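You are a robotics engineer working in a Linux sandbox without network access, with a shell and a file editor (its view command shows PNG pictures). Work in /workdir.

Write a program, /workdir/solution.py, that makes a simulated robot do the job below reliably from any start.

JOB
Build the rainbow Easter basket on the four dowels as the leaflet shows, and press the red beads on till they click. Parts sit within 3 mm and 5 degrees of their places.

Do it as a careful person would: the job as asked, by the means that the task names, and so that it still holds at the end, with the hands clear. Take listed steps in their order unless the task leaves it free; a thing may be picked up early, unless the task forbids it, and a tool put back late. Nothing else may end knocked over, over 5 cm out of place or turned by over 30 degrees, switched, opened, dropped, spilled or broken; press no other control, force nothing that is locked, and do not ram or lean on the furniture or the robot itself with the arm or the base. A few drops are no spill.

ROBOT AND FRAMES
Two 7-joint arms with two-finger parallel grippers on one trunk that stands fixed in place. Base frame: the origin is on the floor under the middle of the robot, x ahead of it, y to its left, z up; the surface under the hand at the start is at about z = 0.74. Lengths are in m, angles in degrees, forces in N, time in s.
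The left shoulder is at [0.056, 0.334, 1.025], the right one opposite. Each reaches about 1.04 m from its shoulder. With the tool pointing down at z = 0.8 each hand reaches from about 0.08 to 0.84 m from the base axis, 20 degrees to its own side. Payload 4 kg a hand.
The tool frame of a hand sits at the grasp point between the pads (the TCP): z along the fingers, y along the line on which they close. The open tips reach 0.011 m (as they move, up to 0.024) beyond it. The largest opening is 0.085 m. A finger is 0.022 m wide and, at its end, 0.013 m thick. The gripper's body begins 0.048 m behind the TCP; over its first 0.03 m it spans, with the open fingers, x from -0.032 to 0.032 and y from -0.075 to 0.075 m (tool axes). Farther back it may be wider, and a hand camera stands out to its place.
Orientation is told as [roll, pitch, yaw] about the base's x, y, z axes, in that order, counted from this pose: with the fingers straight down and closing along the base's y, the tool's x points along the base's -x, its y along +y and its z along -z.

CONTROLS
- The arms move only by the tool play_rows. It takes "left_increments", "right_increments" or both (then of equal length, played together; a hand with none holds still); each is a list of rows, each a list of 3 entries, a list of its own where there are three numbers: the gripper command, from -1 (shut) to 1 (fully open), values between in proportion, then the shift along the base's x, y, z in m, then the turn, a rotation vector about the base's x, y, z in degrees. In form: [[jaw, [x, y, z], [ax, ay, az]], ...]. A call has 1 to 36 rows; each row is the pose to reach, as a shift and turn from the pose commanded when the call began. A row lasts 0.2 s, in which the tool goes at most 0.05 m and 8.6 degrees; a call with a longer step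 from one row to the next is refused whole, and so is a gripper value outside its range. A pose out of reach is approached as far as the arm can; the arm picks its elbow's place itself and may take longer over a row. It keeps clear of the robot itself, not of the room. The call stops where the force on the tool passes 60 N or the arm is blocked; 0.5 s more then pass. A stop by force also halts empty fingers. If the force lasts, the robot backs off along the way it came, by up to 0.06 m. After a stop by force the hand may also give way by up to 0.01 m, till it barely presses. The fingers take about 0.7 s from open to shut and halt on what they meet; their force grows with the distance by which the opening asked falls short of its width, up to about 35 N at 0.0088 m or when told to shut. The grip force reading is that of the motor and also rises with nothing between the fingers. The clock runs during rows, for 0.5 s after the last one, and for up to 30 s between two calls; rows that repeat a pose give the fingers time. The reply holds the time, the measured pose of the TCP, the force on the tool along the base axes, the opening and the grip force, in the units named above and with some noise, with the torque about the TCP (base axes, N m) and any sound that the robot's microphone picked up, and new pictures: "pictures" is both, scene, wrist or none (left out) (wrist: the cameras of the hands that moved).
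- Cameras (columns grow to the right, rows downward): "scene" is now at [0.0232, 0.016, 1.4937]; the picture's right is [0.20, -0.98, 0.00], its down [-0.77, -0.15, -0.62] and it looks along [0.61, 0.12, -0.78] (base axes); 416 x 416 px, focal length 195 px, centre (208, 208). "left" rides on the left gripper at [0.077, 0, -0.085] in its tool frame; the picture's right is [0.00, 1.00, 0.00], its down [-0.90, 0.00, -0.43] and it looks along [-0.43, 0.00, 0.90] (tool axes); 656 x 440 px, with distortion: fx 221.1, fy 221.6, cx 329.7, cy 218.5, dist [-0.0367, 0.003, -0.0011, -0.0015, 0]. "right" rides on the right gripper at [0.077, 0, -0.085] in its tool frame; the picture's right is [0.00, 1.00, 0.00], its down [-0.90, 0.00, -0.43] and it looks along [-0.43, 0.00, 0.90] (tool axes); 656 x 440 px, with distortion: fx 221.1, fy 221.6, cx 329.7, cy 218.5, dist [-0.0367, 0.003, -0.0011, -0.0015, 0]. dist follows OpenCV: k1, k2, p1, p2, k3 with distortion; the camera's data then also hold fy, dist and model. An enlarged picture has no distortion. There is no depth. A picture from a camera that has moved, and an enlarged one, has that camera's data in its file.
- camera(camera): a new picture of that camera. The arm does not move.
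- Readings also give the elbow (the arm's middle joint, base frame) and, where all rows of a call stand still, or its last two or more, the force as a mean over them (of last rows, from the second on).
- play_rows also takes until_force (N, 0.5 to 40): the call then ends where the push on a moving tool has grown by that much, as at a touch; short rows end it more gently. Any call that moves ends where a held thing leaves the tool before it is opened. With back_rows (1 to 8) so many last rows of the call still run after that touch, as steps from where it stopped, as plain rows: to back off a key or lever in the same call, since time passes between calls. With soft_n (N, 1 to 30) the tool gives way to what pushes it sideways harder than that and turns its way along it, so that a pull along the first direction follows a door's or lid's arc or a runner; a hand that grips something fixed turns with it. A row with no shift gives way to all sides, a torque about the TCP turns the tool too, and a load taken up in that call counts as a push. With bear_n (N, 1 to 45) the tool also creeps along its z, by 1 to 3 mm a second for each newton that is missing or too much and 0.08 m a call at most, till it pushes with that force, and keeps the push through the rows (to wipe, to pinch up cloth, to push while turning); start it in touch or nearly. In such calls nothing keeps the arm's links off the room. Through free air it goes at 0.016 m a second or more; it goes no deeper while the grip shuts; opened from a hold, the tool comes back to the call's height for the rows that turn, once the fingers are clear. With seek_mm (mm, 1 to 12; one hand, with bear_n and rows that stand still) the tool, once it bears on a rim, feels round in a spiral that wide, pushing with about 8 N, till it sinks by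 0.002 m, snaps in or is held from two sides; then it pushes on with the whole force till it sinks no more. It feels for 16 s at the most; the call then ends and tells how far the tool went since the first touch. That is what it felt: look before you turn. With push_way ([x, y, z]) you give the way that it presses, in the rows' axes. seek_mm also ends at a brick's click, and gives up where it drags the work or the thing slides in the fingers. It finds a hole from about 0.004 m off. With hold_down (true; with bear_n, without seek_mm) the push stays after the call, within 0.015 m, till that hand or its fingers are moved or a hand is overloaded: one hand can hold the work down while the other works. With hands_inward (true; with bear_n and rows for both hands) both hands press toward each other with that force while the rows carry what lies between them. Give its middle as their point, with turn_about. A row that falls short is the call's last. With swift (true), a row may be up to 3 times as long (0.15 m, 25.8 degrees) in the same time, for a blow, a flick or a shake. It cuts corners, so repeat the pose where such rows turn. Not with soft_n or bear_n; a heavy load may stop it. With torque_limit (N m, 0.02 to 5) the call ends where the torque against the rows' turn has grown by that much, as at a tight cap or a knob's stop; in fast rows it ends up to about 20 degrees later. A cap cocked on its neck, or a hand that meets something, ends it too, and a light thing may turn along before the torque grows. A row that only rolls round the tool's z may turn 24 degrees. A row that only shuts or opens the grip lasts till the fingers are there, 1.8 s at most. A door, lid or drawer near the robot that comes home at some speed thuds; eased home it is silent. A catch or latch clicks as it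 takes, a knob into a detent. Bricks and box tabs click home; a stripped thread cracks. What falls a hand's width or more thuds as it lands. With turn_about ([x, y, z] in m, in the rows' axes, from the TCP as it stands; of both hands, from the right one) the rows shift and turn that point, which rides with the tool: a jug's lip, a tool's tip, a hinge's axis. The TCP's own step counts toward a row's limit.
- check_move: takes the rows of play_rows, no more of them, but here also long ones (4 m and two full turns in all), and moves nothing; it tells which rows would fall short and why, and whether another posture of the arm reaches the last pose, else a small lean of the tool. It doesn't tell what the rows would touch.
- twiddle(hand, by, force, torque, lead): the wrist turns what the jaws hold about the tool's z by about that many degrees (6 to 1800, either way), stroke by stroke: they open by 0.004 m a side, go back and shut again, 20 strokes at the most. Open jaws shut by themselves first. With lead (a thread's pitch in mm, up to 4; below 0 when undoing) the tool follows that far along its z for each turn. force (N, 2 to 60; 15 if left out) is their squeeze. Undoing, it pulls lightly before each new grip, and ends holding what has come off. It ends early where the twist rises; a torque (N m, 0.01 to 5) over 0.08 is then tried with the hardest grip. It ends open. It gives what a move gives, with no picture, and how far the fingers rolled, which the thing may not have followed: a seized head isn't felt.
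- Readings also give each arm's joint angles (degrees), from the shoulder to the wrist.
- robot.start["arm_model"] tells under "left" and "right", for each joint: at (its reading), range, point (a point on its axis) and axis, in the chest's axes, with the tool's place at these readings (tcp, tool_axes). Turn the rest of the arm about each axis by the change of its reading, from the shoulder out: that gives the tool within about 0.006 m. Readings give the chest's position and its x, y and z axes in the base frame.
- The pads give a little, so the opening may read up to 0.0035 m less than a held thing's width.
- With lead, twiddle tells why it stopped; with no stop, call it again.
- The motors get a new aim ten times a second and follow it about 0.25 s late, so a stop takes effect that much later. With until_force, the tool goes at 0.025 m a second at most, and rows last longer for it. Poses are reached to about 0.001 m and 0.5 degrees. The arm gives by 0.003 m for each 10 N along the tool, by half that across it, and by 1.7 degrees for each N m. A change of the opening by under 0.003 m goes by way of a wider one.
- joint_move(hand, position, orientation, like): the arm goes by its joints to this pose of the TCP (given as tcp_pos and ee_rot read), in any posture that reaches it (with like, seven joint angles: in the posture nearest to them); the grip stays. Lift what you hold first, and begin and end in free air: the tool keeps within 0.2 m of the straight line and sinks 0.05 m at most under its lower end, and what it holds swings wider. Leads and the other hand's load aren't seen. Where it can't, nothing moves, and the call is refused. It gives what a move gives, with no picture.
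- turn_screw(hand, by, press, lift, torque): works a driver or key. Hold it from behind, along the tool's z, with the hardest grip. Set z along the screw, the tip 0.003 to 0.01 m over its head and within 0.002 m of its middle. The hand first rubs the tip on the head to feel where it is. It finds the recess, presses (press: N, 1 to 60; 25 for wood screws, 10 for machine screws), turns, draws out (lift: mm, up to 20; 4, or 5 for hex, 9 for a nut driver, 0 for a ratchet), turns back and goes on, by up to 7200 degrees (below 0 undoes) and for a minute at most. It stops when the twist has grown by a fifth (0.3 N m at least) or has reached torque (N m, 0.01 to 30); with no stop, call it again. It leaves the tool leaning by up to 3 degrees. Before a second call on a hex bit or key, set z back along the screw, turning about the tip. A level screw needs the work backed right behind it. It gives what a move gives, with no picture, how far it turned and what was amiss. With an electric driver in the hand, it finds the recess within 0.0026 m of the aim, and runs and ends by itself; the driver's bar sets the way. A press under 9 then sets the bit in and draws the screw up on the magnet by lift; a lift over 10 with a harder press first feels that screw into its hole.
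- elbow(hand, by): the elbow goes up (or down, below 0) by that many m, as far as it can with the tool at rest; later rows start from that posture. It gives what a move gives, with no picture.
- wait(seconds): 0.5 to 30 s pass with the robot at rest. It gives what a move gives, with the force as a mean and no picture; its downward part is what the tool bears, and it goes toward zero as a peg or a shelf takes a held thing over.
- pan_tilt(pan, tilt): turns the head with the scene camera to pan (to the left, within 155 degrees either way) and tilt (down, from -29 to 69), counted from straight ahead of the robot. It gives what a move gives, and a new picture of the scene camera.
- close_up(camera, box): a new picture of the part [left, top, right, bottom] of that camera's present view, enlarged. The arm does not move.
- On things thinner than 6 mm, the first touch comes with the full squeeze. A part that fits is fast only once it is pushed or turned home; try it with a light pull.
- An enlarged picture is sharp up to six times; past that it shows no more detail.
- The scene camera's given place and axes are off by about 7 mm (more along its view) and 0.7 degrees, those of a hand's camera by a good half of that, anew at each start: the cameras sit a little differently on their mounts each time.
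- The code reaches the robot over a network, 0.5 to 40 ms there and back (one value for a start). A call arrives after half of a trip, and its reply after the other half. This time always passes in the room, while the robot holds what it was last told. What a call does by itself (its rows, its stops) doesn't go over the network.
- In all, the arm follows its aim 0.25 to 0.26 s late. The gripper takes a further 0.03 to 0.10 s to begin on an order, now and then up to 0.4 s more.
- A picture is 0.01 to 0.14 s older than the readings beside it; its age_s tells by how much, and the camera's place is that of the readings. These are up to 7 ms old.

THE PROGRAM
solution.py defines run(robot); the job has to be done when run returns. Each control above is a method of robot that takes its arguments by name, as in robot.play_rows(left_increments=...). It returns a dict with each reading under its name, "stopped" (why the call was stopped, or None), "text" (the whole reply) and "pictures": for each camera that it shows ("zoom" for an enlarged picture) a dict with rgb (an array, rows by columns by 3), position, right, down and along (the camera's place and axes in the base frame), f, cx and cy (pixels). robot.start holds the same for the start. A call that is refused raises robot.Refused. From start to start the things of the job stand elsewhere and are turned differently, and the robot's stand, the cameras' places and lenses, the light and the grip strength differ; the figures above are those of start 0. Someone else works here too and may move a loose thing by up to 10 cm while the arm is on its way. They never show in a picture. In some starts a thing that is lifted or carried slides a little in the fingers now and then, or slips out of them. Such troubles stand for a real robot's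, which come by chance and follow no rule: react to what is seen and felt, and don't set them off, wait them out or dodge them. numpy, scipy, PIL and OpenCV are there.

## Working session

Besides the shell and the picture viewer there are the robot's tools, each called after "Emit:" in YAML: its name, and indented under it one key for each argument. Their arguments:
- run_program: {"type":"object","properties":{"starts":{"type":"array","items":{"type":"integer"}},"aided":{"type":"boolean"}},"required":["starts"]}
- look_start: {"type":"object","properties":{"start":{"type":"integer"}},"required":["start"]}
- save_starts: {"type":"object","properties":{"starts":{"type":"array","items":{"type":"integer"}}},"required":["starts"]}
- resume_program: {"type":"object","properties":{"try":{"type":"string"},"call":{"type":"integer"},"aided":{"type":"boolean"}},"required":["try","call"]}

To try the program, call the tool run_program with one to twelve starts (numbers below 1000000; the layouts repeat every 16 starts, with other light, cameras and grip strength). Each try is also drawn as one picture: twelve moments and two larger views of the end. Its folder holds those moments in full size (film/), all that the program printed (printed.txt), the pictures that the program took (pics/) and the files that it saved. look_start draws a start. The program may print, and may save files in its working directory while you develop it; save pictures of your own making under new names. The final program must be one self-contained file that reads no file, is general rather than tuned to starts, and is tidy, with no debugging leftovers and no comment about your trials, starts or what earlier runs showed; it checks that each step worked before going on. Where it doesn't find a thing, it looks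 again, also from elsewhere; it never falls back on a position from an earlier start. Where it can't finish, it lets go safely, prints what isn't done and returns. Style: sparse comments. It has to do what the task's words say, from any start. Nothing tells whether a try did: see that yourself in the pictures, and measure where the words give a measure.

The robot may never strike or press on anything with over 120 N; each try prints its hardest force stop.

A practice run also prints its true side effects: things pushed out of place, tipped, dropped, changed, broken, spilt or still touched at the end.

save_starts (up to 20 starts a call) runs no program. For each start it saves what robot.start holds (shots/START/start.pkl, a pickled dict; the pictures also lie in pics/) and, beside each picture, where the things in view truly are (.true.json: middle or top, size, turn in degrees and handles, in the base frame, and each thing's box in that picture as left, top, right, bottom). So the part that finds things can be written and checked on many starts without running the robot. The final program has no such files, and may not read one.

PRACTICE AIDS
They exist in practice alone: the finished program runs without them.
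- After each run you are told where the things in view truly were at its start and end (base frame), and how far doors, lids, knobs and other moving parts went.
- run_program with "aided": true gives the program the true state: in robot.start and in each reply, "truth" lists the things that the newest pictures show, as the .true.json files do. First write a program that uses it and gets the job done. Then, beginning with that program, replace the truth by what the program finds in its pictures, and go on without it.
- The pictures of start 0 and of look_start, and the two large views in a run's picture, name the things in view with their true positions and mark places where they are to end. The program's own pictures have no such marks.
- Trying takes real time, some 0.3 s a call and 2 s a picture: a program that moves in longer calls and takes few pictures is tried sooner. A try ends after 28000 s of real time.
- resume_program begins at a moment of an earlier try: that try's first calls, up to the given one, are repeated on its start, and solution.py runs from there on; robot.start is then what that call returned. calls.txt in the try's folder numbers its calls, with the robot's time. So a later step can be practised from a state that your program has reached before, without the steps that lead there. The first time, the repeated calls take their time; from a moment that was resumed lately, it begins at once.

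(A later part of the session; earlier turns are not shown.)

View /workdir/v.png

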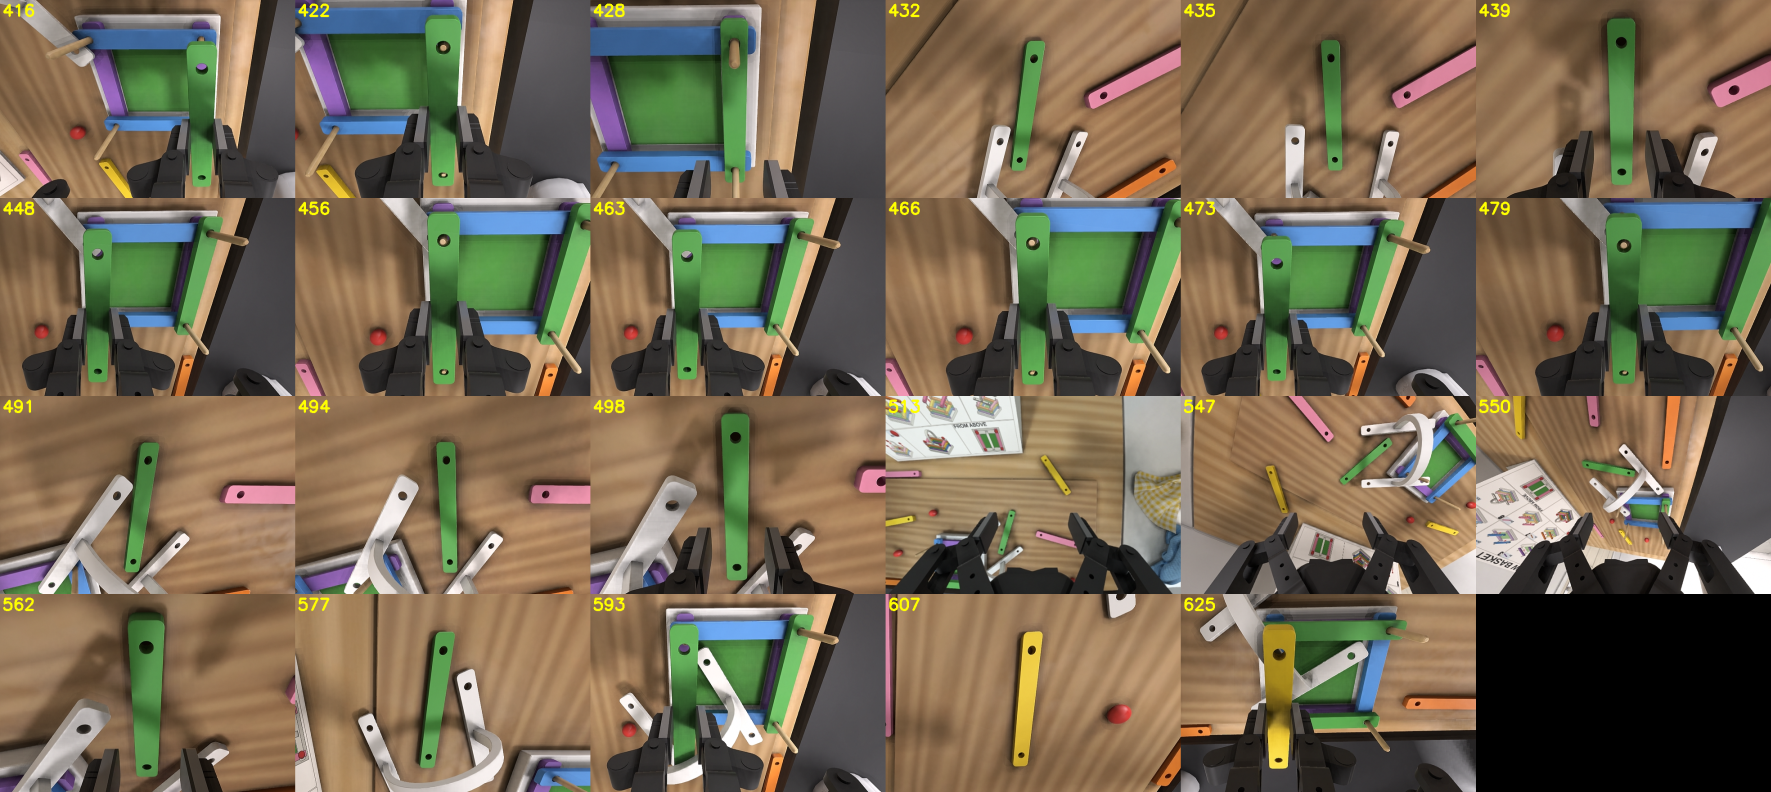

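```bash
cd /workdir; ls; wc -l src/*; cat dev/build.sh; cat dev/log.py; cat dev/drop.py; ls tries* runs* 2>/dev/null | tail -30
```

```text
dev
lay.py
lay.txt
m_scene.png
mos.py
o0.png
o1.png
ortho.py
pics
runs
shots
solution.py
src
start0
v.png
v1.png
   92 src/a_geom.py
  209 src/b_shapes.py
  295 src/c_vision.py
  200 src/d_arm.py
  181 src/e_plan.py
  430 src/f_job.py
 1407 total
#!/bin/bash
# build.sh [maxtrouble] [maxparts] [extra.py]
cd /workdir; cat src/*.py > solution.py
if [ -n "$1" ]; then cat dev/log.py >> solution.py; echo "MAXTROUBLE,MAXPARTS=$1,${2:-99}" >> solution.py; [ -n "$3" ] && cat dev/$3 >> solution.py; fi
python -c "import solution"


# ======== dev logging
import pickle,time,re,traceback,functools
np.set_printoptions(suppress=True,linewidth=200,precision=4)
NOTES=[]; FITS=[]; STATE=dict(n=0,t=0,truth=None,troubles=0,depth=0)
def note(*a): NOTES.append(f"[{STATE['n']} {STATE['t']:.0f}s] "+' '.join(str(x) for x in a))
def fmt(T): return f"{T[:3,3].round(4)} y{yaw_of(T):.1f} rp{roll_and_pitch(T).round(1)}"
class Proxy:
    def __init__(s,r): s.r=r; s.start=r.start; s.Refused=r.Refused
    def __getattr__(s,name):
        def call(**k):
            out=getattr(s.r,name)(**k); STATE['n']+=1; STATE['t']=out.get('time_s',STATE['t'])
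            for p in (out.get('pictures') or {}).values(): p['n']=STATE['n']+1
            if out.get('truth'): STATE['truth']=out['truth']
            extra=[l for l in out['text'].split('\n') if not re.match(r'(time_s|left_|right_|chest|head pan|picture|(left|right) joints allow|\s*$)',l)]
            extra=[l.split('; the commanded')[0] for l in extra if 'changed by as much as was asked' not in l and 'stops so far' not in l]
            if name in('play_rows','joint_move') and extra: note('   reply:',' | '.join(extra)[:260])
            if name=='joint_move': note('joint_move',out[k['hand']+'_joint angles'])
            return out
        return call
_fit=fit
def fit(part,T,views,spread,reach,things,riders=(),arm=None):
    R,q=_fit(part,T,views,spread,reach,things,riders,arm); D=inverse(T)@R
    note(f"   fit {part} pics{[v.picture.get('n') for v in views]} q={q:.2f} d={(D[:3,3]*1e3).round(1)} r={turn_of(D[:3,:3]).round(1)}")
    FITS.append(dict(kind=type(part).__name__,colour=part.colour,T=T,R=R,q=q,spread=spread,reach=reach,things=[(type(t).__name__,t.colour,t.T.copy(),t is part,t in riders) for t in things],
      views=[dict(pic={k:x for k,x in v.picture.items() if k!='rgb'},side=v.arm.side,tool=v.tool,width=v.width,mount=v.arm.mount) for v in views]))
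    return R,q
def traced(cls,name,say):
    f=getattr(cls,name)
    @functools.wraps(f)
    def g(self,*a,**k):
        t0=time.process_time()
        try: r=f(self,*a,**k)
        except Trouble as e:
            if not hasattr(e,'seen'):
                e.seen=1; note('TROUBLE in',name,e); STATE['troubles']+=1
            raise
        m=say(self,r,time.process_time()-t0,*a,**k)
        if m: note(name,m)
        return r
    setattr(cls,name,g)
def st(a): return f"{a.side} at {a.position} F{a.force} w{a.width}"
traced(Scene,'grasp',lambda s,r,t,p,seat:f"{p} {fmt(p.T)} {r[0].side} direct={r[2]} lean{tool_lean(r[1].T)[:2].round()} off{r[1].hold[0,3]:.3f} bite{r[1].bite*1e3:.1f} room{(r[1].opening-r[1].span)*1e3:.0f} span{r[1].span:.4f} tw{r[0].twist(r[1].T):.0f} {t:.1f}s")
traced(Scene,'free_spot',lambda s,r,t,a,seat:"None" if r is None else f"{r[:3,3]} lean{tool_lean(r)[:2].round()} {t:.1f}s")
traced(Builder,'hunt',lambda s,r,t,p,*a:f"{r} {p} {fmt(p.T)} {t:.1f}s")
traced(Builder,'travel',lambda s,r,t,a,g:None if r else f"SHORT goal {g[:3,3]} lean{tool_lean(g)[:2].round()} tw{a.twist(g):.0f} str{a.stretch(g):.3f} {st(a)} j{a.joints}")
traced(Builder,'survey',lambda s,r,t,*a,**k:f"{len(s.scene.loose)} parts leaflet {s.scene.leaflet and s.scene.leaflet.position} {t:.1f}s "+' '.join(f"{p.colour[:2]}{p.position[:2].round(3)}" for p in s.scene.loose))
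traced(Builder,'calibrate',lambda s,r,t,a:f"{a.side} {fmt(s.scene.base.T)} mount {a.mount[:3,3]} {turn_of(a.mount[:3,:3]).round(2)}")
traced(Builder,'find_base',lambda s,r,t,*a:fmt(s.scene.base.T))
traced(Builder,'pick',lambda s,r,t,a,p,g:f"{r} {st(a)} hold z {a.hold[2,3]:.4f} planned {g.hold[2,3]:.4f}")
traced(Arm,'shift',lambda s,r,t,*a,**k:st(s)+f' by {a[0]}' if k and not(s.held and s.held.position[2]>.765) else None)
traced(Builder,'topple',lambda s,r,t,a,p:st(a))
traced(Builder,'lay_down',lambda s,r,t,a,seat:st(a))
traced(Builder,'line_up',lambda s,r,t,a,seat:f"{r is not None} {st(a)} base {fmt(s.scene.base.T)}"+('' if r is None else f" err{((a.held.position-(s.scene.base.T@r)[:3,3])*1e3).round(1)} tw{a.twist(a.T):.0f} lean{tool_lean(a.T)[:2].round(1)}"))
traced(Builder,'sink',lambda s,r,t,a,*k:f"left {r*1e3:.1f} {st(a)}")
traced(Builder,'seat',lambda s,r,t,a,seat:f"{r}")
for n in('inspect','check_hold','check_seated','thread','press','reach','empty_hands','next_part'): traced(Builder,n,lambda *a,**k:None)
_fetch=Builder.fetch
def fetch(self,*a,**k):
    if STATE['troubles']>=MAXTROUBLE or len(self.scene.built)>=MAXPARTS: raise KeyboardInterrupt
    note('======',a[1],len(self.scene.built))
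    return _fetch(self,*a,**k)
Builder.fetch=fetch
_run=run
def run(robot):
    try: _run(Proxy(robot))
    except KeyboardInterrupt: print('dev stop')
    except Exception: note(traceback.format_exc()); print(traceback.format_exc()[-600:])
    print('time',round(STATE['t']),'calls',STATE['n'],'troubles',STATE['troubles'])
    open('notes.txt','w').write('\n'.join(NOTES)+'\n'); pickle.dump(FITS,open('fits.pkl','wb'))
CHANCE={Slat:.3,Hoop:.7,Bead:.5}
_play=Arm.play
def truths(name):
    t=STATE['truth']; t=t.get('things',t) if isinstance(t,dict) else t
    return [(x['centre'],x['yaw'],x['tilt']) for x in (t or []) if name in x['name']]
def play(self,poses,**o):
    part=self.held
    if 'rng' not in STATE: STATE['rng']=np.random.default_rng(int(abs(self.first.picture['rgb'].sum()))%2**31); STATE['done']={}
    rng=STATE['rng']
    key=part and (part.colour,len(STATE['b'].scene.built))
    if part and not o and len(poses)>5 and poses[-1][2,3]>.845 and key not in STATE['done']:
        STATE['done'][key]=1
        if rng.random()<CHANCE[type(part)]:
            k=int(len(poses)*(1-.6*rng.random()**1.5)); k=min(k,len(poses)-1)
            if k>20: _play(self,poses[:k-10]); poses=poses[k-10:]; k=10
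            rows=self.rows(poses[:k+1]+[poses[min(k+1,len(poses)-1)]]*2)
            for r in rows[k-1:]: r[0]=2*(self.width+.008)/OPEN-1
            self.held=None; self.read(self.robot.play_rows(**{self.side+'_increments':rows})); self.aim=self.T.copy(); self.opening=self.width
            note('INJECTED drop of',part,'at',self.position,'rel base',self.position-STATE['b'].scene.base.position,'row',k,'of',len(poses))
            print('injected',part); STATE['troubles']-=1
            raise Trouble(f"the {part} slipped out of the fingers")
    return _play(self,poses,**o)
Arm.play=play
_init=Builder.__init__
def init(self,robot): _init(self,robot); STATE['b']=self
Builder.__init__=init
014_start0
014_start1
014_start11
014_start14
014_start2
014_start9
015_start100
015_start101
015_start102
015_start103
015_start104
015_start106
015_start107
015_start108
015_start109
015_start111
015_start97
015_start98
016_start102
016_start107
016_start109
016_start112
016_start113
016_start115
016_start116
016_start117
016_start121
016_start124
016_start127
016_start98
```

```bash
cd /workdir; cat src/a_geom.py src/b_shapes.py
```

```text
"""Builds the rainbow Easter basket: six crosswise pairs of slats, the hoop and four beads."""
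import itertools
from contextlib import suppress
from functools import cache, cached_property

import cv2
import numpy as np
from scipy.optimize import least_squares
from scipy.spatial import cKDTree
from scipy.spatial.transform import Rotation

UP = np.array([0.0, 0.0, 1.0])
DOWNWARD = np.diag([-1.0, 1.0, -1.0])


class Trouble(Exception):
    """A step that could not be done."""


# ---------------------------------------------------------------- poses

def turn(degrees):
    return cv2.Rodrigues(np.radians(np.asarray(degrees, float)))[0]


def turn_of(matrix):
    return Rotation.from_matrix(matrix).as_rotvec(degrees=True)


def pose(position=(0, 0, 0), axes=None):
    T = np.eye(4)
    T[:3, 3] = position
    if axes is not None:
        T[:3, :3] = axes
    return T


def level(position, yaw):
    return pose(position, turn(yaw * UP))


def tilted(roll, pitch):
    return pose(axes=turn([0, pitch, 0]) @ turn([roll, 0, 0]))


def inverse(T):
    return pose(-T[:3, :3].T @ T[:3, 3], T[:3, :3].T)


def place(T, points):
    return np.asarray(points) @ T[:3, :3].T + T[:3, 3]


def shifted(T, by):
    return pose(T[:3, 3] + by, T[:3, :3])


def backed(T, by):
    return shifted(T, -by * T[:3, 2])


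def turned_about(T, point, degrees):
    R = turn(degrees)
    return pose(point + R @ (T[:3, 3] - point), R @ T[:3, :3])


def yaw_of(T):
    return np.degrees(np.arctan2(T[1, 0], T[0, 0]))


def roll_and_pitch(T):
    return np.degrees([np.arctan2(T[2, 1], T[2, 2]), -np.arcsin(np.clip(T[2, 0], -1, 1))])


def wrap(angle, period=360.0):
    return (angle + period / 2) % period - period / 2


def unit(v):
    return v / (np.linalg.norm(v, axis=-1, keepdims=True) + 1e-12)


def tool_axes(yaw, lean=(0, 0, 0)):
    return turn(lean) @ turn(yaw * UP) @ DOWNWARD


def tool_yaw(T):
    return np.degrees(np.arctan2(-T[1, 0] - T[0, 1], T[1, 1] - T[0, 0]))


def tool_lean(T):
    return unit(np.cross(T[:3, 2], UP)) * np.degrees(np.arccos(np.clip(-T[2, 2], -1, 1)))


# ---------------------------------------------------------------- shapes

TABLE, BOARD = 0.740, 0.748
PITCH, THICK, WIDE, DOWEL = 0.055, 0.009, 0.018, 0.072
OPEN = 0.085
RAINBOW = ("purple", "blue", "green", "yellow", "orange", "pink")
CORNERS = np.array(list(itertools.product((-1.0, 1.0), repeat=3)))


def box(*ranges):
    """Middle and half sizes of the box with these ranges."""
    return np.array([[(a + b) / 2 for a, b in ranges], [abs(a - b) / 2 for a, b in ranges]])


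def corners(b):
    return b[0] + CORNERS * b[1]


def distance(T, boxes, points):
    """How far the points are from the nearest of these boxes; below zero inside one."""
    x, y, z = np.ascontiguousarray(np.moveaxis(place(inverse(T), points), -1, 0))
    return np.min([np.maximum(np.maximum(abs(x - m[0]) - h[0], abs(y - m[1]) - h[1]), abs(z - m[2]) - h[2])
                   for m, h in boxes], axis=0)


def circle(radius, count):
    angle = np.arange(count) * 2 * np.pi / count
    return radius * np.c_[np.cos(angle), np.sin(angle), 0 * angle]


def rounded_bar(half, radius):
    quarter = np.abs(circle(radius, 20)[:6])
    return (CORNERS[:, None] * (np.subtract(half, [radius, radius, 0]) + quarter)).reshape(-1, 3)


def tip_depth(opening):
    """How far the fingertips reach beyond the TCP."""
    return np.sqrt(0.055 ** 2 - (opening / 2 - 0.006) ** 2) - 0.0305


def finger_boxes(opening):
    """The two fingertips, then the two knuckles."""
    tip, pad = tip_depth(opening), opening / 2
    return [box((-wide, wide), (side * pad, side * (pad + thick)), (tip - low, tip - high))
            for wide, thick, low, high in ((0.011, 0.0135, 0, 0.035), (0.014, 0.033, 0.035, 0.06))
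            for side in (1, -1)]


def hand_boxes(opening):
    return finger_boxes(opening) + [box((-0.022, 0.022), (-0.066, 0.066), (-0.036, -0.048)),
                                    box((-0.034, 0.034), (-0.077, 0.077), (-0.048, -0.09)),
                                    box((-0.065, 0.1), (-0.03, 0.03), (-0.068, -0.16)),
                                    box((-0.05, 0.09), (-0.052, 0.052), (-0.12, -0.35))]


class Part:
    """A thing on the table: convex pieces and holes as cameras see them, and boxes to keep clear of."""
    pieces, holes = [], np.zeros((0, 3))
    lowest_edge, grain, extent, footprint = -1.0, 0.004, 0.11, slice(0, 1)
    grip_yaws, grip_rolls, grip_pitches, grip_offsets = (0, 180), (0,), (0, 6, 12), (0,)

    def __init__(self, colour, T):
        self.colour, self.T = colour, T
        self.failed = []

    def __str__(self):
        return f"{self.colour} {type(self).__name__.lower()}"

    @property
    def position(self):
        return self.T[:3, 3]

    @property
    def outlines(self):
        return [(self.colour, piece) for piece in self.pieces]

    def hulls(self):
        return [place(self.T, corners(b)) for b in self.boxes]

    def points(self):
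        return np.vstack(self.hulls())

    def resting(self, T):
        """T, laid exactly flat if it is nearly so on the board or the table."""
        roll, pitch = np.abs(roll_and_pitch(T))
        for floor in (BOARD, TABLE):
            if abs(T[2, 3] - floor - self.rest) < 0.003 and roll < self.roll_noise and pitch < 2:
                return level((*T[:2, 3], floor + self.rest), yaw_of(T))
        return T

    def guesses(self, points):
        """Poses that would explain these points in space."""
        return []

    def laid(self, hold):
        """How it is turned when it is laid down from this hold."""
        return np.eye(4)

    @classmethod
    @cache
    def skin(cls):
        patches = []
        for middle, half in cls.boxes:
            axes = [np.linspace(-1, 1, int(2 * h / cls.grain) + 2) for h in half]
            cube = np.stack(np.meshgrid(*axes), -1).reshape(-1, 3)
            patches.append(middle + half * cube[np.abs(cube).max(1) == 1])
        return np.vstack(patches)

    @classmethod
    def pattern(cls, points):
        """Where its colour is and is not, as seen from above."""
        gap = distance(np.eye(4), [b * [1, 1, 0] + [[0, 0, 0], UP] for b in cls.boxes[cls.footprint]], points)
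        return [(1, gap < -0.002), (-1, (gap > 0.003) & (gap < 0.011))]


class Slat(Part):
    yaws, spins, rest = range(0, 180, 4), (0, 180), THICK / 2
    pieces = [rounded_bar((0.07, WIDE / 2, rest), 0.004)]
    holes = np.array([[PITCH, 0, 0], [-PITCH, 0, 0]])
    boxes = [box((-0.07, 0.07), (-WIDE / 2, WIDE / 2), (-rest, rest))]
    spread, play, roll_noise = np.array([8, 8, 6, 25, 6, 6]), np.array([6, 0.4, 3, 2, 6, 0.5]), 11
    grip_rolls, grip_pitches, grip_offsets = (0, 5, 10, 14), (0, 6, 12, 20, 30), (0, 0.006, 0.012, 0.025, 0.04, 0.052)
    bites = (-0.003, 0.0, 0.0035)

    @property
    def handle(self):
        return (level(self.position, yaw_of(self.T)) @ tilted(0, roll_and_pitch(self.T)[1]))[:3, :3]

    def section(self, axes, offset):
        return place(self.T, CORNERS[:4] * [0, WIDE / 2, self.rest] + [offset, 0, 0])

    def laid(self, hold):
        return tilted(np.degrees(np.arctan2(-hold[2, 1], -hold[2, 2])), 0)

    def guesses(self, points):
        middle = points.mean(0)
        x, y, z = way = np.linalg.svd(points - middle, full_matrices=False)[2][0]
        low, high = np.percentile((points - middle) @ way, (1, 99))
        yaw, pitch = np.degrees([np.arctan2(y, x), -np.arcsin(z)])
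        return [level(middle + along * way, yaw) @ tilted(roll, pitch)
                for roll in (0, 35, -35, 85) for along in (low + 0.069, high - 0.069)]


class Hoop(Part):
    yaws, spins, rest, footprint = range(0, 180, 4), (0, 180), 0.003, slice(0, 2)
    band, crown = 0.014, 0.083
    feet = np.array([[0, PITCH, 0], [0, -PITCH, 0]])
    arch = np.vstack([feet[0], circle(PITCH, 16)[:9, [2, 0, 1]] + (crown - PITCH) * UP, feet[1]])
    pieces = list(rounded_bar((0.07, WIDE / 2, rest), 0.004) + feet[:, None])
    holes = (Slat.holes + feet[:, None]).reshape(-1, 3)
    boxes = [np.array([foot, [0.07, WIDE / 2, 0.003]]) for foot in feet]
    boxes += [np.array([(a + b) / 2, np.abs(a - b) / 2 + [0.007, 0.003, 0.003]]) for a, b in zip(arch, arch[1:])]
    spread, play, roll_noise = np.array([8, 8, 6, 5, 5, 6]), np.array([3, 6, 3, 4, 2, 2]), 2
    grip_rolls, grip_pitches = (0, 4), (0, 6, 12, 20)
    bites = (0.0, 0.002, 0.008)

    @property
    def handle(self):
        return self.T[:3, :3] @ turn(90 * UP)

    def section(self, axes, offset):
        return place(self.T, CORNERS[::2, [0, 2, 1]] * [self.band / 2, 0, 0.003] + self.crown * UP)


class Bead(Part):
    yaws, spins, rest, radius, extent = [0], range(0, 360, 15), 0.0075, 0.0105, 0.025
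    pieces = [np.vstack([0.0105 * (np.cos(a) * circle(1, 40) + np.sin(a) * UP)
                         for a in np.linspace(-np.arcsin(rest / radius), np.pi / 2, 16)])]
    boxes = [box((-0.0095, 0.0095), (-0.0095, 0.0095), (-rest, radius))]
    spread, play, roll_noise = np.array([8, 8, 8, 0.1, 0.1, 0.1]), np.array([4, 4, 2, 0.1, 0.1, 0.1]), 2
    grip_yaws, grip_pitches, grip_offsets = spins, (0, 6, 12, 20, 35), (0, 0.006)
    bites = (0.002, 0.002, 0.0065)

    @property
    def handle(self):
        return np.eye(3)

    def section(self, axes, offset):
        return self.position + offset * axes[:, 0] + np.outer((1, -1), self.radius * axes[:, 1])

    def laid(self, hold):
        ways = [tilted(0, pitch) @ pose(axes=DOWNWARD @ hold[:3, :3]) for pitch in range(-35, 36)]
        return max(ways, key=lambda T: T[2, 2])

    def guesses(self, points):
        return [pose(np.median(points, axis=0))]


class Base(Part):
    yaws, rest, lowest_edge = range(-44, 45, 4), 0.019, -0.003
    felt = box((-0.044, 0.044), (-0.044, 0.044), (0.001, 0.001))
    plate = box((-0.075, 0.075), (-0.075, 0.075), (-0.016, 0))
    dowels = np.array([[1, 1, 0], [1, -1, 0], [-1, 1, 0], [-1, -1, 0]]) * PITCH
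    outlines = [("green", corners(felt)), ("white", corners(plate) * (0.995 + 0.005 * (CORNERS[:, 2:] > 0)))]
    boxes = [felt, plate] + [box((x - 0.003, x + 0.003), (y - 0.003, y + 0.003), (0, DOWEL)) for x, y, _ in dowels]
    spread = np.array([8, 8, 0.4, 0.15, 0.15, 5])


class Leaflet(Part):
    yaws, grain, extent, lean = range(-30, 31, 2), 0.012, 0.26, 23
    boxes = [box((0, 0), (-0.21, 0.21), (0, 0.3))]

    @classmethod
    def pattern(cls, points):
        x, y = points[..., 0], np.abs(points[..., 1])
        foot = (x > 0) & (x < 0.012)
        return [(1, foot & (y < 0.2)), (-0.5, (x < 0) & (x > -0.012) & (y < 0.2)), (-0.5, foot & (y > 0.22) & (y < 0.25))]
```

```bash
cd /workdir; cat src/c_vision.py
```

```text
# ---------------------------------------------------------------- pictures

SHADES = {"wood": (170, 135, 97), "white": (200, 196, 192), "red": (190, 52, 48), "purple": (140, 95, 175),
          "blue": (78, 130, 186), "green": (88, 150, 74), "yellow": (215, 182, 56), "orange": (225, 134, 62),
          "pink": (215, 136, 166)}


def chroma(rgb):
    """Hue and saturation as a complex number."""
    r, g, b = np.moveaxis(np.asarray(rgb, np.float32), -1, 0)
    return (r - (g + b) / 2 + 0.866j * (g - b)) / (np.maximum(np.maximum(r, g), b) + 8)


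def unlikeness(rgb, shade):
    """How far the pixels' chroma is from a shade's, allowing for glare that has cut off their red."""
    gap = np.abs(chroma(rgb) - chroma(shade))
    glaring = rgb[..., 0] > 250
    for glare in (0, 45):
        rest = rgb[glaring] - glare
        rest[:, 0] = np.clip(rest[:, 1] * shade[0] / (shade[1] + 1e-6), rest[:, 0], 340 - glare)
        gap[glaring] = np.minimum(gap[glaring], np.abs(chroma(rest) - chroma(shade)))
    return gap


def likeness(rgb, colour, shades=SHADES):
    """From 0 to 1: how much nearer these pixels are to a colour than to any other."""
    near = unlikeness(rgb, shades[colour])
    rival = np.min([unlikeness(rgb, shade) for name, shade in shades.items() if name != colour], axis=0)
    lit = np.clip((rgb.max(-1) - (45 if colour == "white" else 15)) / 25, 0, 1)
    return np.clip(0.5 + 1.5 * (rival - near) / (rival + near + 1e-6), 0, 1) * lit


def balanced(rgb):
    """The picture under light in which the wood has its usual shade."""
    rgb = np.asarray(rgb, np.float32)
    c = chroma(rgb)
    wood = (np.abs(np.angle(c, deg=True) - 31) < 14) & (np.abs(np.abs(c) - 0.37) < 0.17)
    wood &= np.abs(rgb[..., 0] - 150) < 100
    if wood.mean() < 0.05:
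        return rgb
    gain = SHADES["wood"] / np.median(rgb[wood], axis=0)
    return rgb * (gain / gain[0]).astype(np.float32)


class View:
    """A picture of a hand's camera."""

    def __init__(self, picture, arm):
        self.picture, self.arm, self.tool, self.width = picture, arm, arm.T.copy(), arm.width
        axes = np.array([picture["right"], picture["down"], picture["along"]]).T
        self.nominal = pose(picture["position"], Rotation.from_matrix(axes).as_matrix())
        self.size = np.array(picture["rgb"].shape[1::-1])

    @cached_property
    def rgb(self):
        return balanced(self.picture["rgb"])

    @property
    def eye(self):
        return place(self.nominal, self.arm.mount[:3, 3])

    def project(self, points):
        p = self.picture
        local = place(inverse(self.nominal @ self.arm.mount), points)
        depth = np.maximum(local[..., 2], 0.005)
        x, y = local[..., 0] / depth, local[..., 1] / depth
        if "dist" in p:
            k1, k2, p1, p2, k3 = p["dist"]
            r = np.minimum(x * x + y * y, 4)
            k = 1 + r * (k1 + r * (k2 + r * k3)) + 2 * (p1 * y + p2 * x) * (r < 4)
            x, y = x * k + p2 * r, y * k + p1 * r
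        return np.stack([p["f"] * x + p["cx"] - 0.5, p.get("fy", p["f"]) * y + p["cy"] - 0.5], -1)

    def scale(self, points):
        """Pixels per metre at these points."""
        return self.picture["f"] / np.maximum(place(inverse(self.nominal), points)[..., 2], 0.02)

    def free(self, hulls=()):
        """A mask of the pixels that neither the gripper nor these convex things cover."""
        mask = np.ones(self.size[::-1], np.uint8)
        palm = box((-0.032, 0.032), (-0.04, 0.04), (-0.085, -0.07))
        links = [box((-0.018, 0.018), (s * self.width / 2, s * 0.066), (-0.075, -0.045)) for s in (1, -1)]
        for hull in [place(self.tool, corners(b)) for b in finger_boxes(self.width) + links + [palm]] + list(hulls):
            uv = np.clip(self.project(hull), -5000, 5000)
            cv2.fillConvexPoly(mask, cv2.convexHull(np.round(uv).astype(np.int32)), 0)
        return cv2.erode(mask, np.ones((5, 5), np.uint8), borderValue=0)


def sample(image, uv):
    uv = np.atleast_3d(np.asarray(uv, np.float32).T).T if np.ndim(uv) == 2 else uv.astype(np.float32)
    return cv2.remap(image, np.ascontiguousarray(uv), None, cv2.INTER_LINEAR)


# ---------------------------------------------------------------- finding parts

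class Plan:
    """The table as seen from above, put together from views."""
    CELL = 0.002

    def __init__(self, views, middle, half, z=BOARD + 0.004, hidden=()):
        self.grid = self.cells(middle, half, z)
        self.rgb = np.zeros(self.grid.shape, np.float32)
        best = np.zeros(self.grid.shape[:2])
        for view in views:
            uv, ray = view.project(self.grid), view.eye - self.grid
            worth = sample(view.free(hidden), uv) * ray[..., 2] ** 2 / np.linalg.norm(ray, axis=-1) ** 3
            self.rgb[worth > best] = sample(view.rgb, uv)[worth > best]
            best = np.maximum(best, worth)

    @classmethod
    def cells(cls, middle, half, z):
        x, y = (m + cls.CELL * np.arange(-int(h / cls.CELL), int(h / cls.CELL) + 1) for m, h in zip(middle, half))
        return np.stack(np.broadcast_arrays(x[None, :], y[:, None], z), -1)

    @classmethod
    @cache
    def stencil(cls, kind, yaw):
        zones = kind.pattern(cls.cells((0, 0), (kind.extent,) * 2, 0) @ turn(yaw * UP))
        return sum(weight * zone / zone.sum() for weight, zone in zones).astype(np.float32)

    def find(self, kind, colour, least=0.5):
        """Likely parts of this kind and colour, best first, each with the share of wood round it."""
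        member = likeness(self.rgb, colour).astype(np.float32)
        score, best = np.full(member.shape, -1, np.float32), np.zeros(member.shape)
        for yaw in kind.yaws:
            match = cv2.filter2D(member, -1, self.stencil(kind, yaw), borderType=cv2.BORDER_CONSTANT)
            best[match > score] = yaw
            score = np.maximum(score, match)
        found = []
        while len(found) < 8 and score.max() > least:
            cell = np.unravel_index(score.argmax(), score.shape)
            part = kind(colour, level(self.grid[cell], best[cell]))
            near = tuple(slice(max(i - 60, 0), i + 60) for i in cell)
            gap = distance(part.T, kind.boxes[kind.footprint], self.grid[near])
            part.setting = likeness(self.rgb[near][(gap > 0.006) & (gap < 0.03)], "wood").mean()
            score[near][gap < (0.06 if kind is Hoop else 0.009)] = -1
            found.append(part)
        return found


def carve(views, colour, middle, things):
    """The points in space round the middle that the views agree to be of this colour, apart from the known things."""
    known = [place(thing.T, piece) for thing in things for shade, piece in thing.outlines if shade == colour]
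    cells = np.vstack([Plan.cells(middle, (0.17, 0.17), z)[::2, ::2] for z in np.arange(TABLE, TABLE + 0.15, 0.004)])
    votes = sum(sample(likeness(view.rgb, colour) * view.free(known), view.project(cells)) for view in views)
    return cells[votes > max(0.75 * votes.max(), 2.2)]


# ---------------------------------------------------------------- measuring parts

def silhouette(view, T, piece):
    """Points along the outline of a convex piece, and the outline's direction at each."""
    ring = cv2.convexHull(view.project(place(T, piece)).astype(np.float32), returnPoints=False)[:, 0]
    loop = piece[np.r_[ring, ring[0]]]
    steps = np.diff(loop, axis=0)
    run = np.r_[0, np.cumsum(np.linalg.norm(steps, axis=1) + 1e-9)]
    # Short sides count for more than their length: they alone fix a slat lengthwise.
    worth = np.r_[0, np.cumsum(np.minimum(np.diff(run), 0.02 + 0.25 * np.diff(run)))]
    at = np.interp((np.arange(60) + 0.5) / 60 * worth[-1], worth, run)
    index = np.searchsorted(run, at) - 1
    return loop[index] + (at - run[index])[:, None] * unit(steps[index]), unit(steps[index])


def edge_marks(view, free, T, points, along, reach, inside):
    """Looks across an expected outline for the real one; inside rates colours as on its inner side."""
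    world = place(T, points)
    uv = view.project(world)
    tangent = unit(view.project(place(T, points + 1e-4 * along)) - uv)
    normal = np.c_[tangent[:, 1], -tangent[:, 0]]
    scale = view.scale(world)
    span = np.maximum(reach * scale, 1.5)
    steps = np.arange(-np.ceil(span.max()) - 5, np.ceil(span.max()) + 5.1, 0.5)
    track = uv[:, None] + steps[:, None] * normal[:, None]
    profile = sample(view.rgb, track)
    rating = inside(profile)
    drop = (rating[:, :-8] - rating[:, 8:]) * (sample(free, track)[:, 4:-4] > 0)
    favour = np.exp(-0.5 * (steps[4:-4] / span[:, None]) ** 2) * (np.abs(steps[4:-4]) <= span[:, None] + 1)
    rows = np.arange(len(uv))
    peak = np.argmax(drop * favour, axis=1)
    found = drop[rows, peak] * (favour[rows, peak] > 0) > 0.35
    # The edge lies where the colour is halfway between its two sides.
    window = profile[rows[:, None], np.clip(peak[:, None] + np.arange(-1, 10), 0, len(steps) - 1)]
    change = window[:, -1] - window[:, 0]
    share = np.einsum("ijk,ik->ij", window - window[:, :1], change) / ((change ** 2).sum(1, keepdims=True) + 1e-6)
    offset = steps[peak + 4] + 0.5 * (5.5 - np.clip(share, 0, 1).sum(1))
    shown = sample(free, uv)[0] > 0
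    keep = shown & found
    return dict(view=view, points=points[keep], uv=(uv + offset[:, None] * normal)[keep], normal=normal[keep],
                scale=scale[keep], shown=shown.sum())


def shade_at(view, free, uv, colour):
    """The shade that a colour has at these pixels."""
    shades = sample(view.rgb, uv)[0]
    shades = shades[(unlikeness(shades, SHADES[colour]) < 0.2) & (sample(free, uv)[0] > 0) & (shades.max(-1) > 40)]
    return np.median(shades, axis=0) if len(shades) > 8 else SHADES[colour]


def edges_of(part, T, view):
    for colour, piece in part.outlines:
        points, along = silhouette(view, T, piece)
        keep = points[:, 2] > part.lowest_edge
        if keep.any():
            yield colour, piece.mean(0), points[keep], along[keep]


def screens(part, T, view, things):
    """The boxes of the things that hide some of the part's outline."""
    outline = place(T, np.vstack([part.holes] + [edge[2] for edge in edges_of(part, T, view)])) + 0.003 * UP
    for thing in things:
        start, end = place(inverse(thing.T), outline), place(inverse(thing.T), view.eye)
        for b in thing.boxes[thing.footprint.stop if thing is part else 0:]:
            cuts = (corners(b)[[0, -1], None] - start) / (end - start + 1e-9)
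            if (cuts.min(0).max(1, initial=0) <= cuts.max(0).min(1, initial=1)).any():
                yield place(thing.T, corners(b))


def marks_of(part, T, view, free, reach):
    marks = []
    for colour, middle, points, along in edges_of(part, T, view):
        inner, outer = (view.project(place(T, middle + share * (points - middle))) for share in (0.5, 1.8))
        shades = {**SHADES, colour: shade_at(view, free, inner, colour), "wood": shade_at(view, free, outer, "wood")}
        marks.append(edge_marks(view, free, T, points, along, reach, lambda rgb: likeness(rgb, colour, shades)))
    for hole in part.holes:
        ray = unit(place(inverse(T), view.eye) - hole)
        if abs(ray[2]) < 0.35:
            continue
        middle, rim = hole + np.sign(ray[2]) * part.rest * UP, circle(1, 16)
        face = np.median(sample(view.rgb, view.project(place(T, middle + 0.0065 * rim)))[0], axis=0)

        def differs(rgb):
            return np.clip(np.linalg.norm(rgb - face, axis=-1) / (np.linalg.norm(face) + 1) / 0.3, 0, 1)
        along = -np.sign(ray[2]) * np.cross(UP, rim)
        marks.append(edge_marks(view, free, T, middle + 0.0036 * rim, along, min(reach, 0.0025), differs))
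    return marks


def misses(mark, T):
    """How far, in metres, the edges found lie from the outline."""
    return ((mark["view"].project(place(T, mark["points"])) - mark["uv"]) * mark["normal"]).sum(1) / mark["scale"]


def fit(part, T, views, spread, reach, things, riders=(), arm=None):
    """The pose near T at which the part's outline meets the edges in the views, and the share of it that does.

    spread is how far T may be off: along the part's axes in mm, about them in degrees. The things may hide the
    part, and the riders move with it. Given an arm, the seat of its camera is fitted too."""
    def moved(x):
        if arm:
            arm.mount = pose(x[6:9] * 0.004, turn(x[9:] * 0.6))
        return T @ pose(x[:3] * spread[:3] / 1000, turn(x[3:6] * spread[3:]))

    def residuals(x):
        guess = moved(x)
        off = np.concatenate([np.zeros(0)] + [misses(mark, guess) for mark in marks]) / (0.25 * reach)
        return np.r_[np.sign(off) * np.sqrt(np.log1p(off ** 2)), x * 0.0005 / (0.25 * reach)]

    x = np.zeros(12 if arm else 6)
    members = [(member, inverse(part.T) @ member.T) for member in (part, *riders)]
    sights = [(member, seat, view, view.free(screens(member, T @ seat, view, things)))
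              for member, seat in members for view in views]
    for reach in np.geomspace(reach, 0.0012, 5):
        marks = [dict(mark, points=place(seat, mark["points"])) for member, seat, view, free in sights
                 for mark in marks_of(member, moved(x) @ seat, view, free, reach) if mark["shown"]]
        x = least_squares(residuals, x, max_nfev=8).x
    best = moved(x)
    hits = sum(np.exp(-0.5 * (misses(mark, best) * np.minimum(mark["scale"], 1600)) ** 2).sum() for mark in marks)
    return best, hits / max(sum(mark["shown"] for mark in marks), 20 * len(views))


def bead_axes(views, middle):
    """How a bead is turned, going by its dark hole and by the flat round that, which cuts its outline."""
    ways = [turn(yaw * UP) @ turn([0, tilt, 0]) for tilt in (0, *range(50, 181, 6)) for yaw in range(0, 360, 6)]
    mouths, score = -np.array(ways)[:, :, 2], 0
    for view in views:
        ray, free = unit(view.eye - middle), view.free()
        facing, hole, cap = mouths @ ray, *(view.project(middle + r * mouths) for r in (Bead.rest, 0.009))
        light = sample(view.rgb, hole)[0, :, 0]
        dark = np.clip(2 - 2.5 * light / np.median(light), 0, 1)
        cut = np.clip(np.abs(np.angle(chroma(sample(view.rgb, cap)[0]), deg=True)) / 10 - 1, 0, 1)
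        signs = np.where(facing > 0.3, dark, cut) - 0.4
        score += signs * (facing > -0.3) * sample(free, hole)[0]
    return ways[np.argmax(score)]


def best_fit(part, guesses, views, things):
    fits = [(part.T, 0)]
    for T in guesses:
        fits.append(fit(part, T, views, part.spread, 0.01, things))
        if fits[-1][1] > 0.82:
            break
    T, quality = max(fits, key=lambda f: f[1])
    return T @ tilted(180 if isinstance(part, Slat) and T[2, 2] < 0 else 0, 0), quality
```

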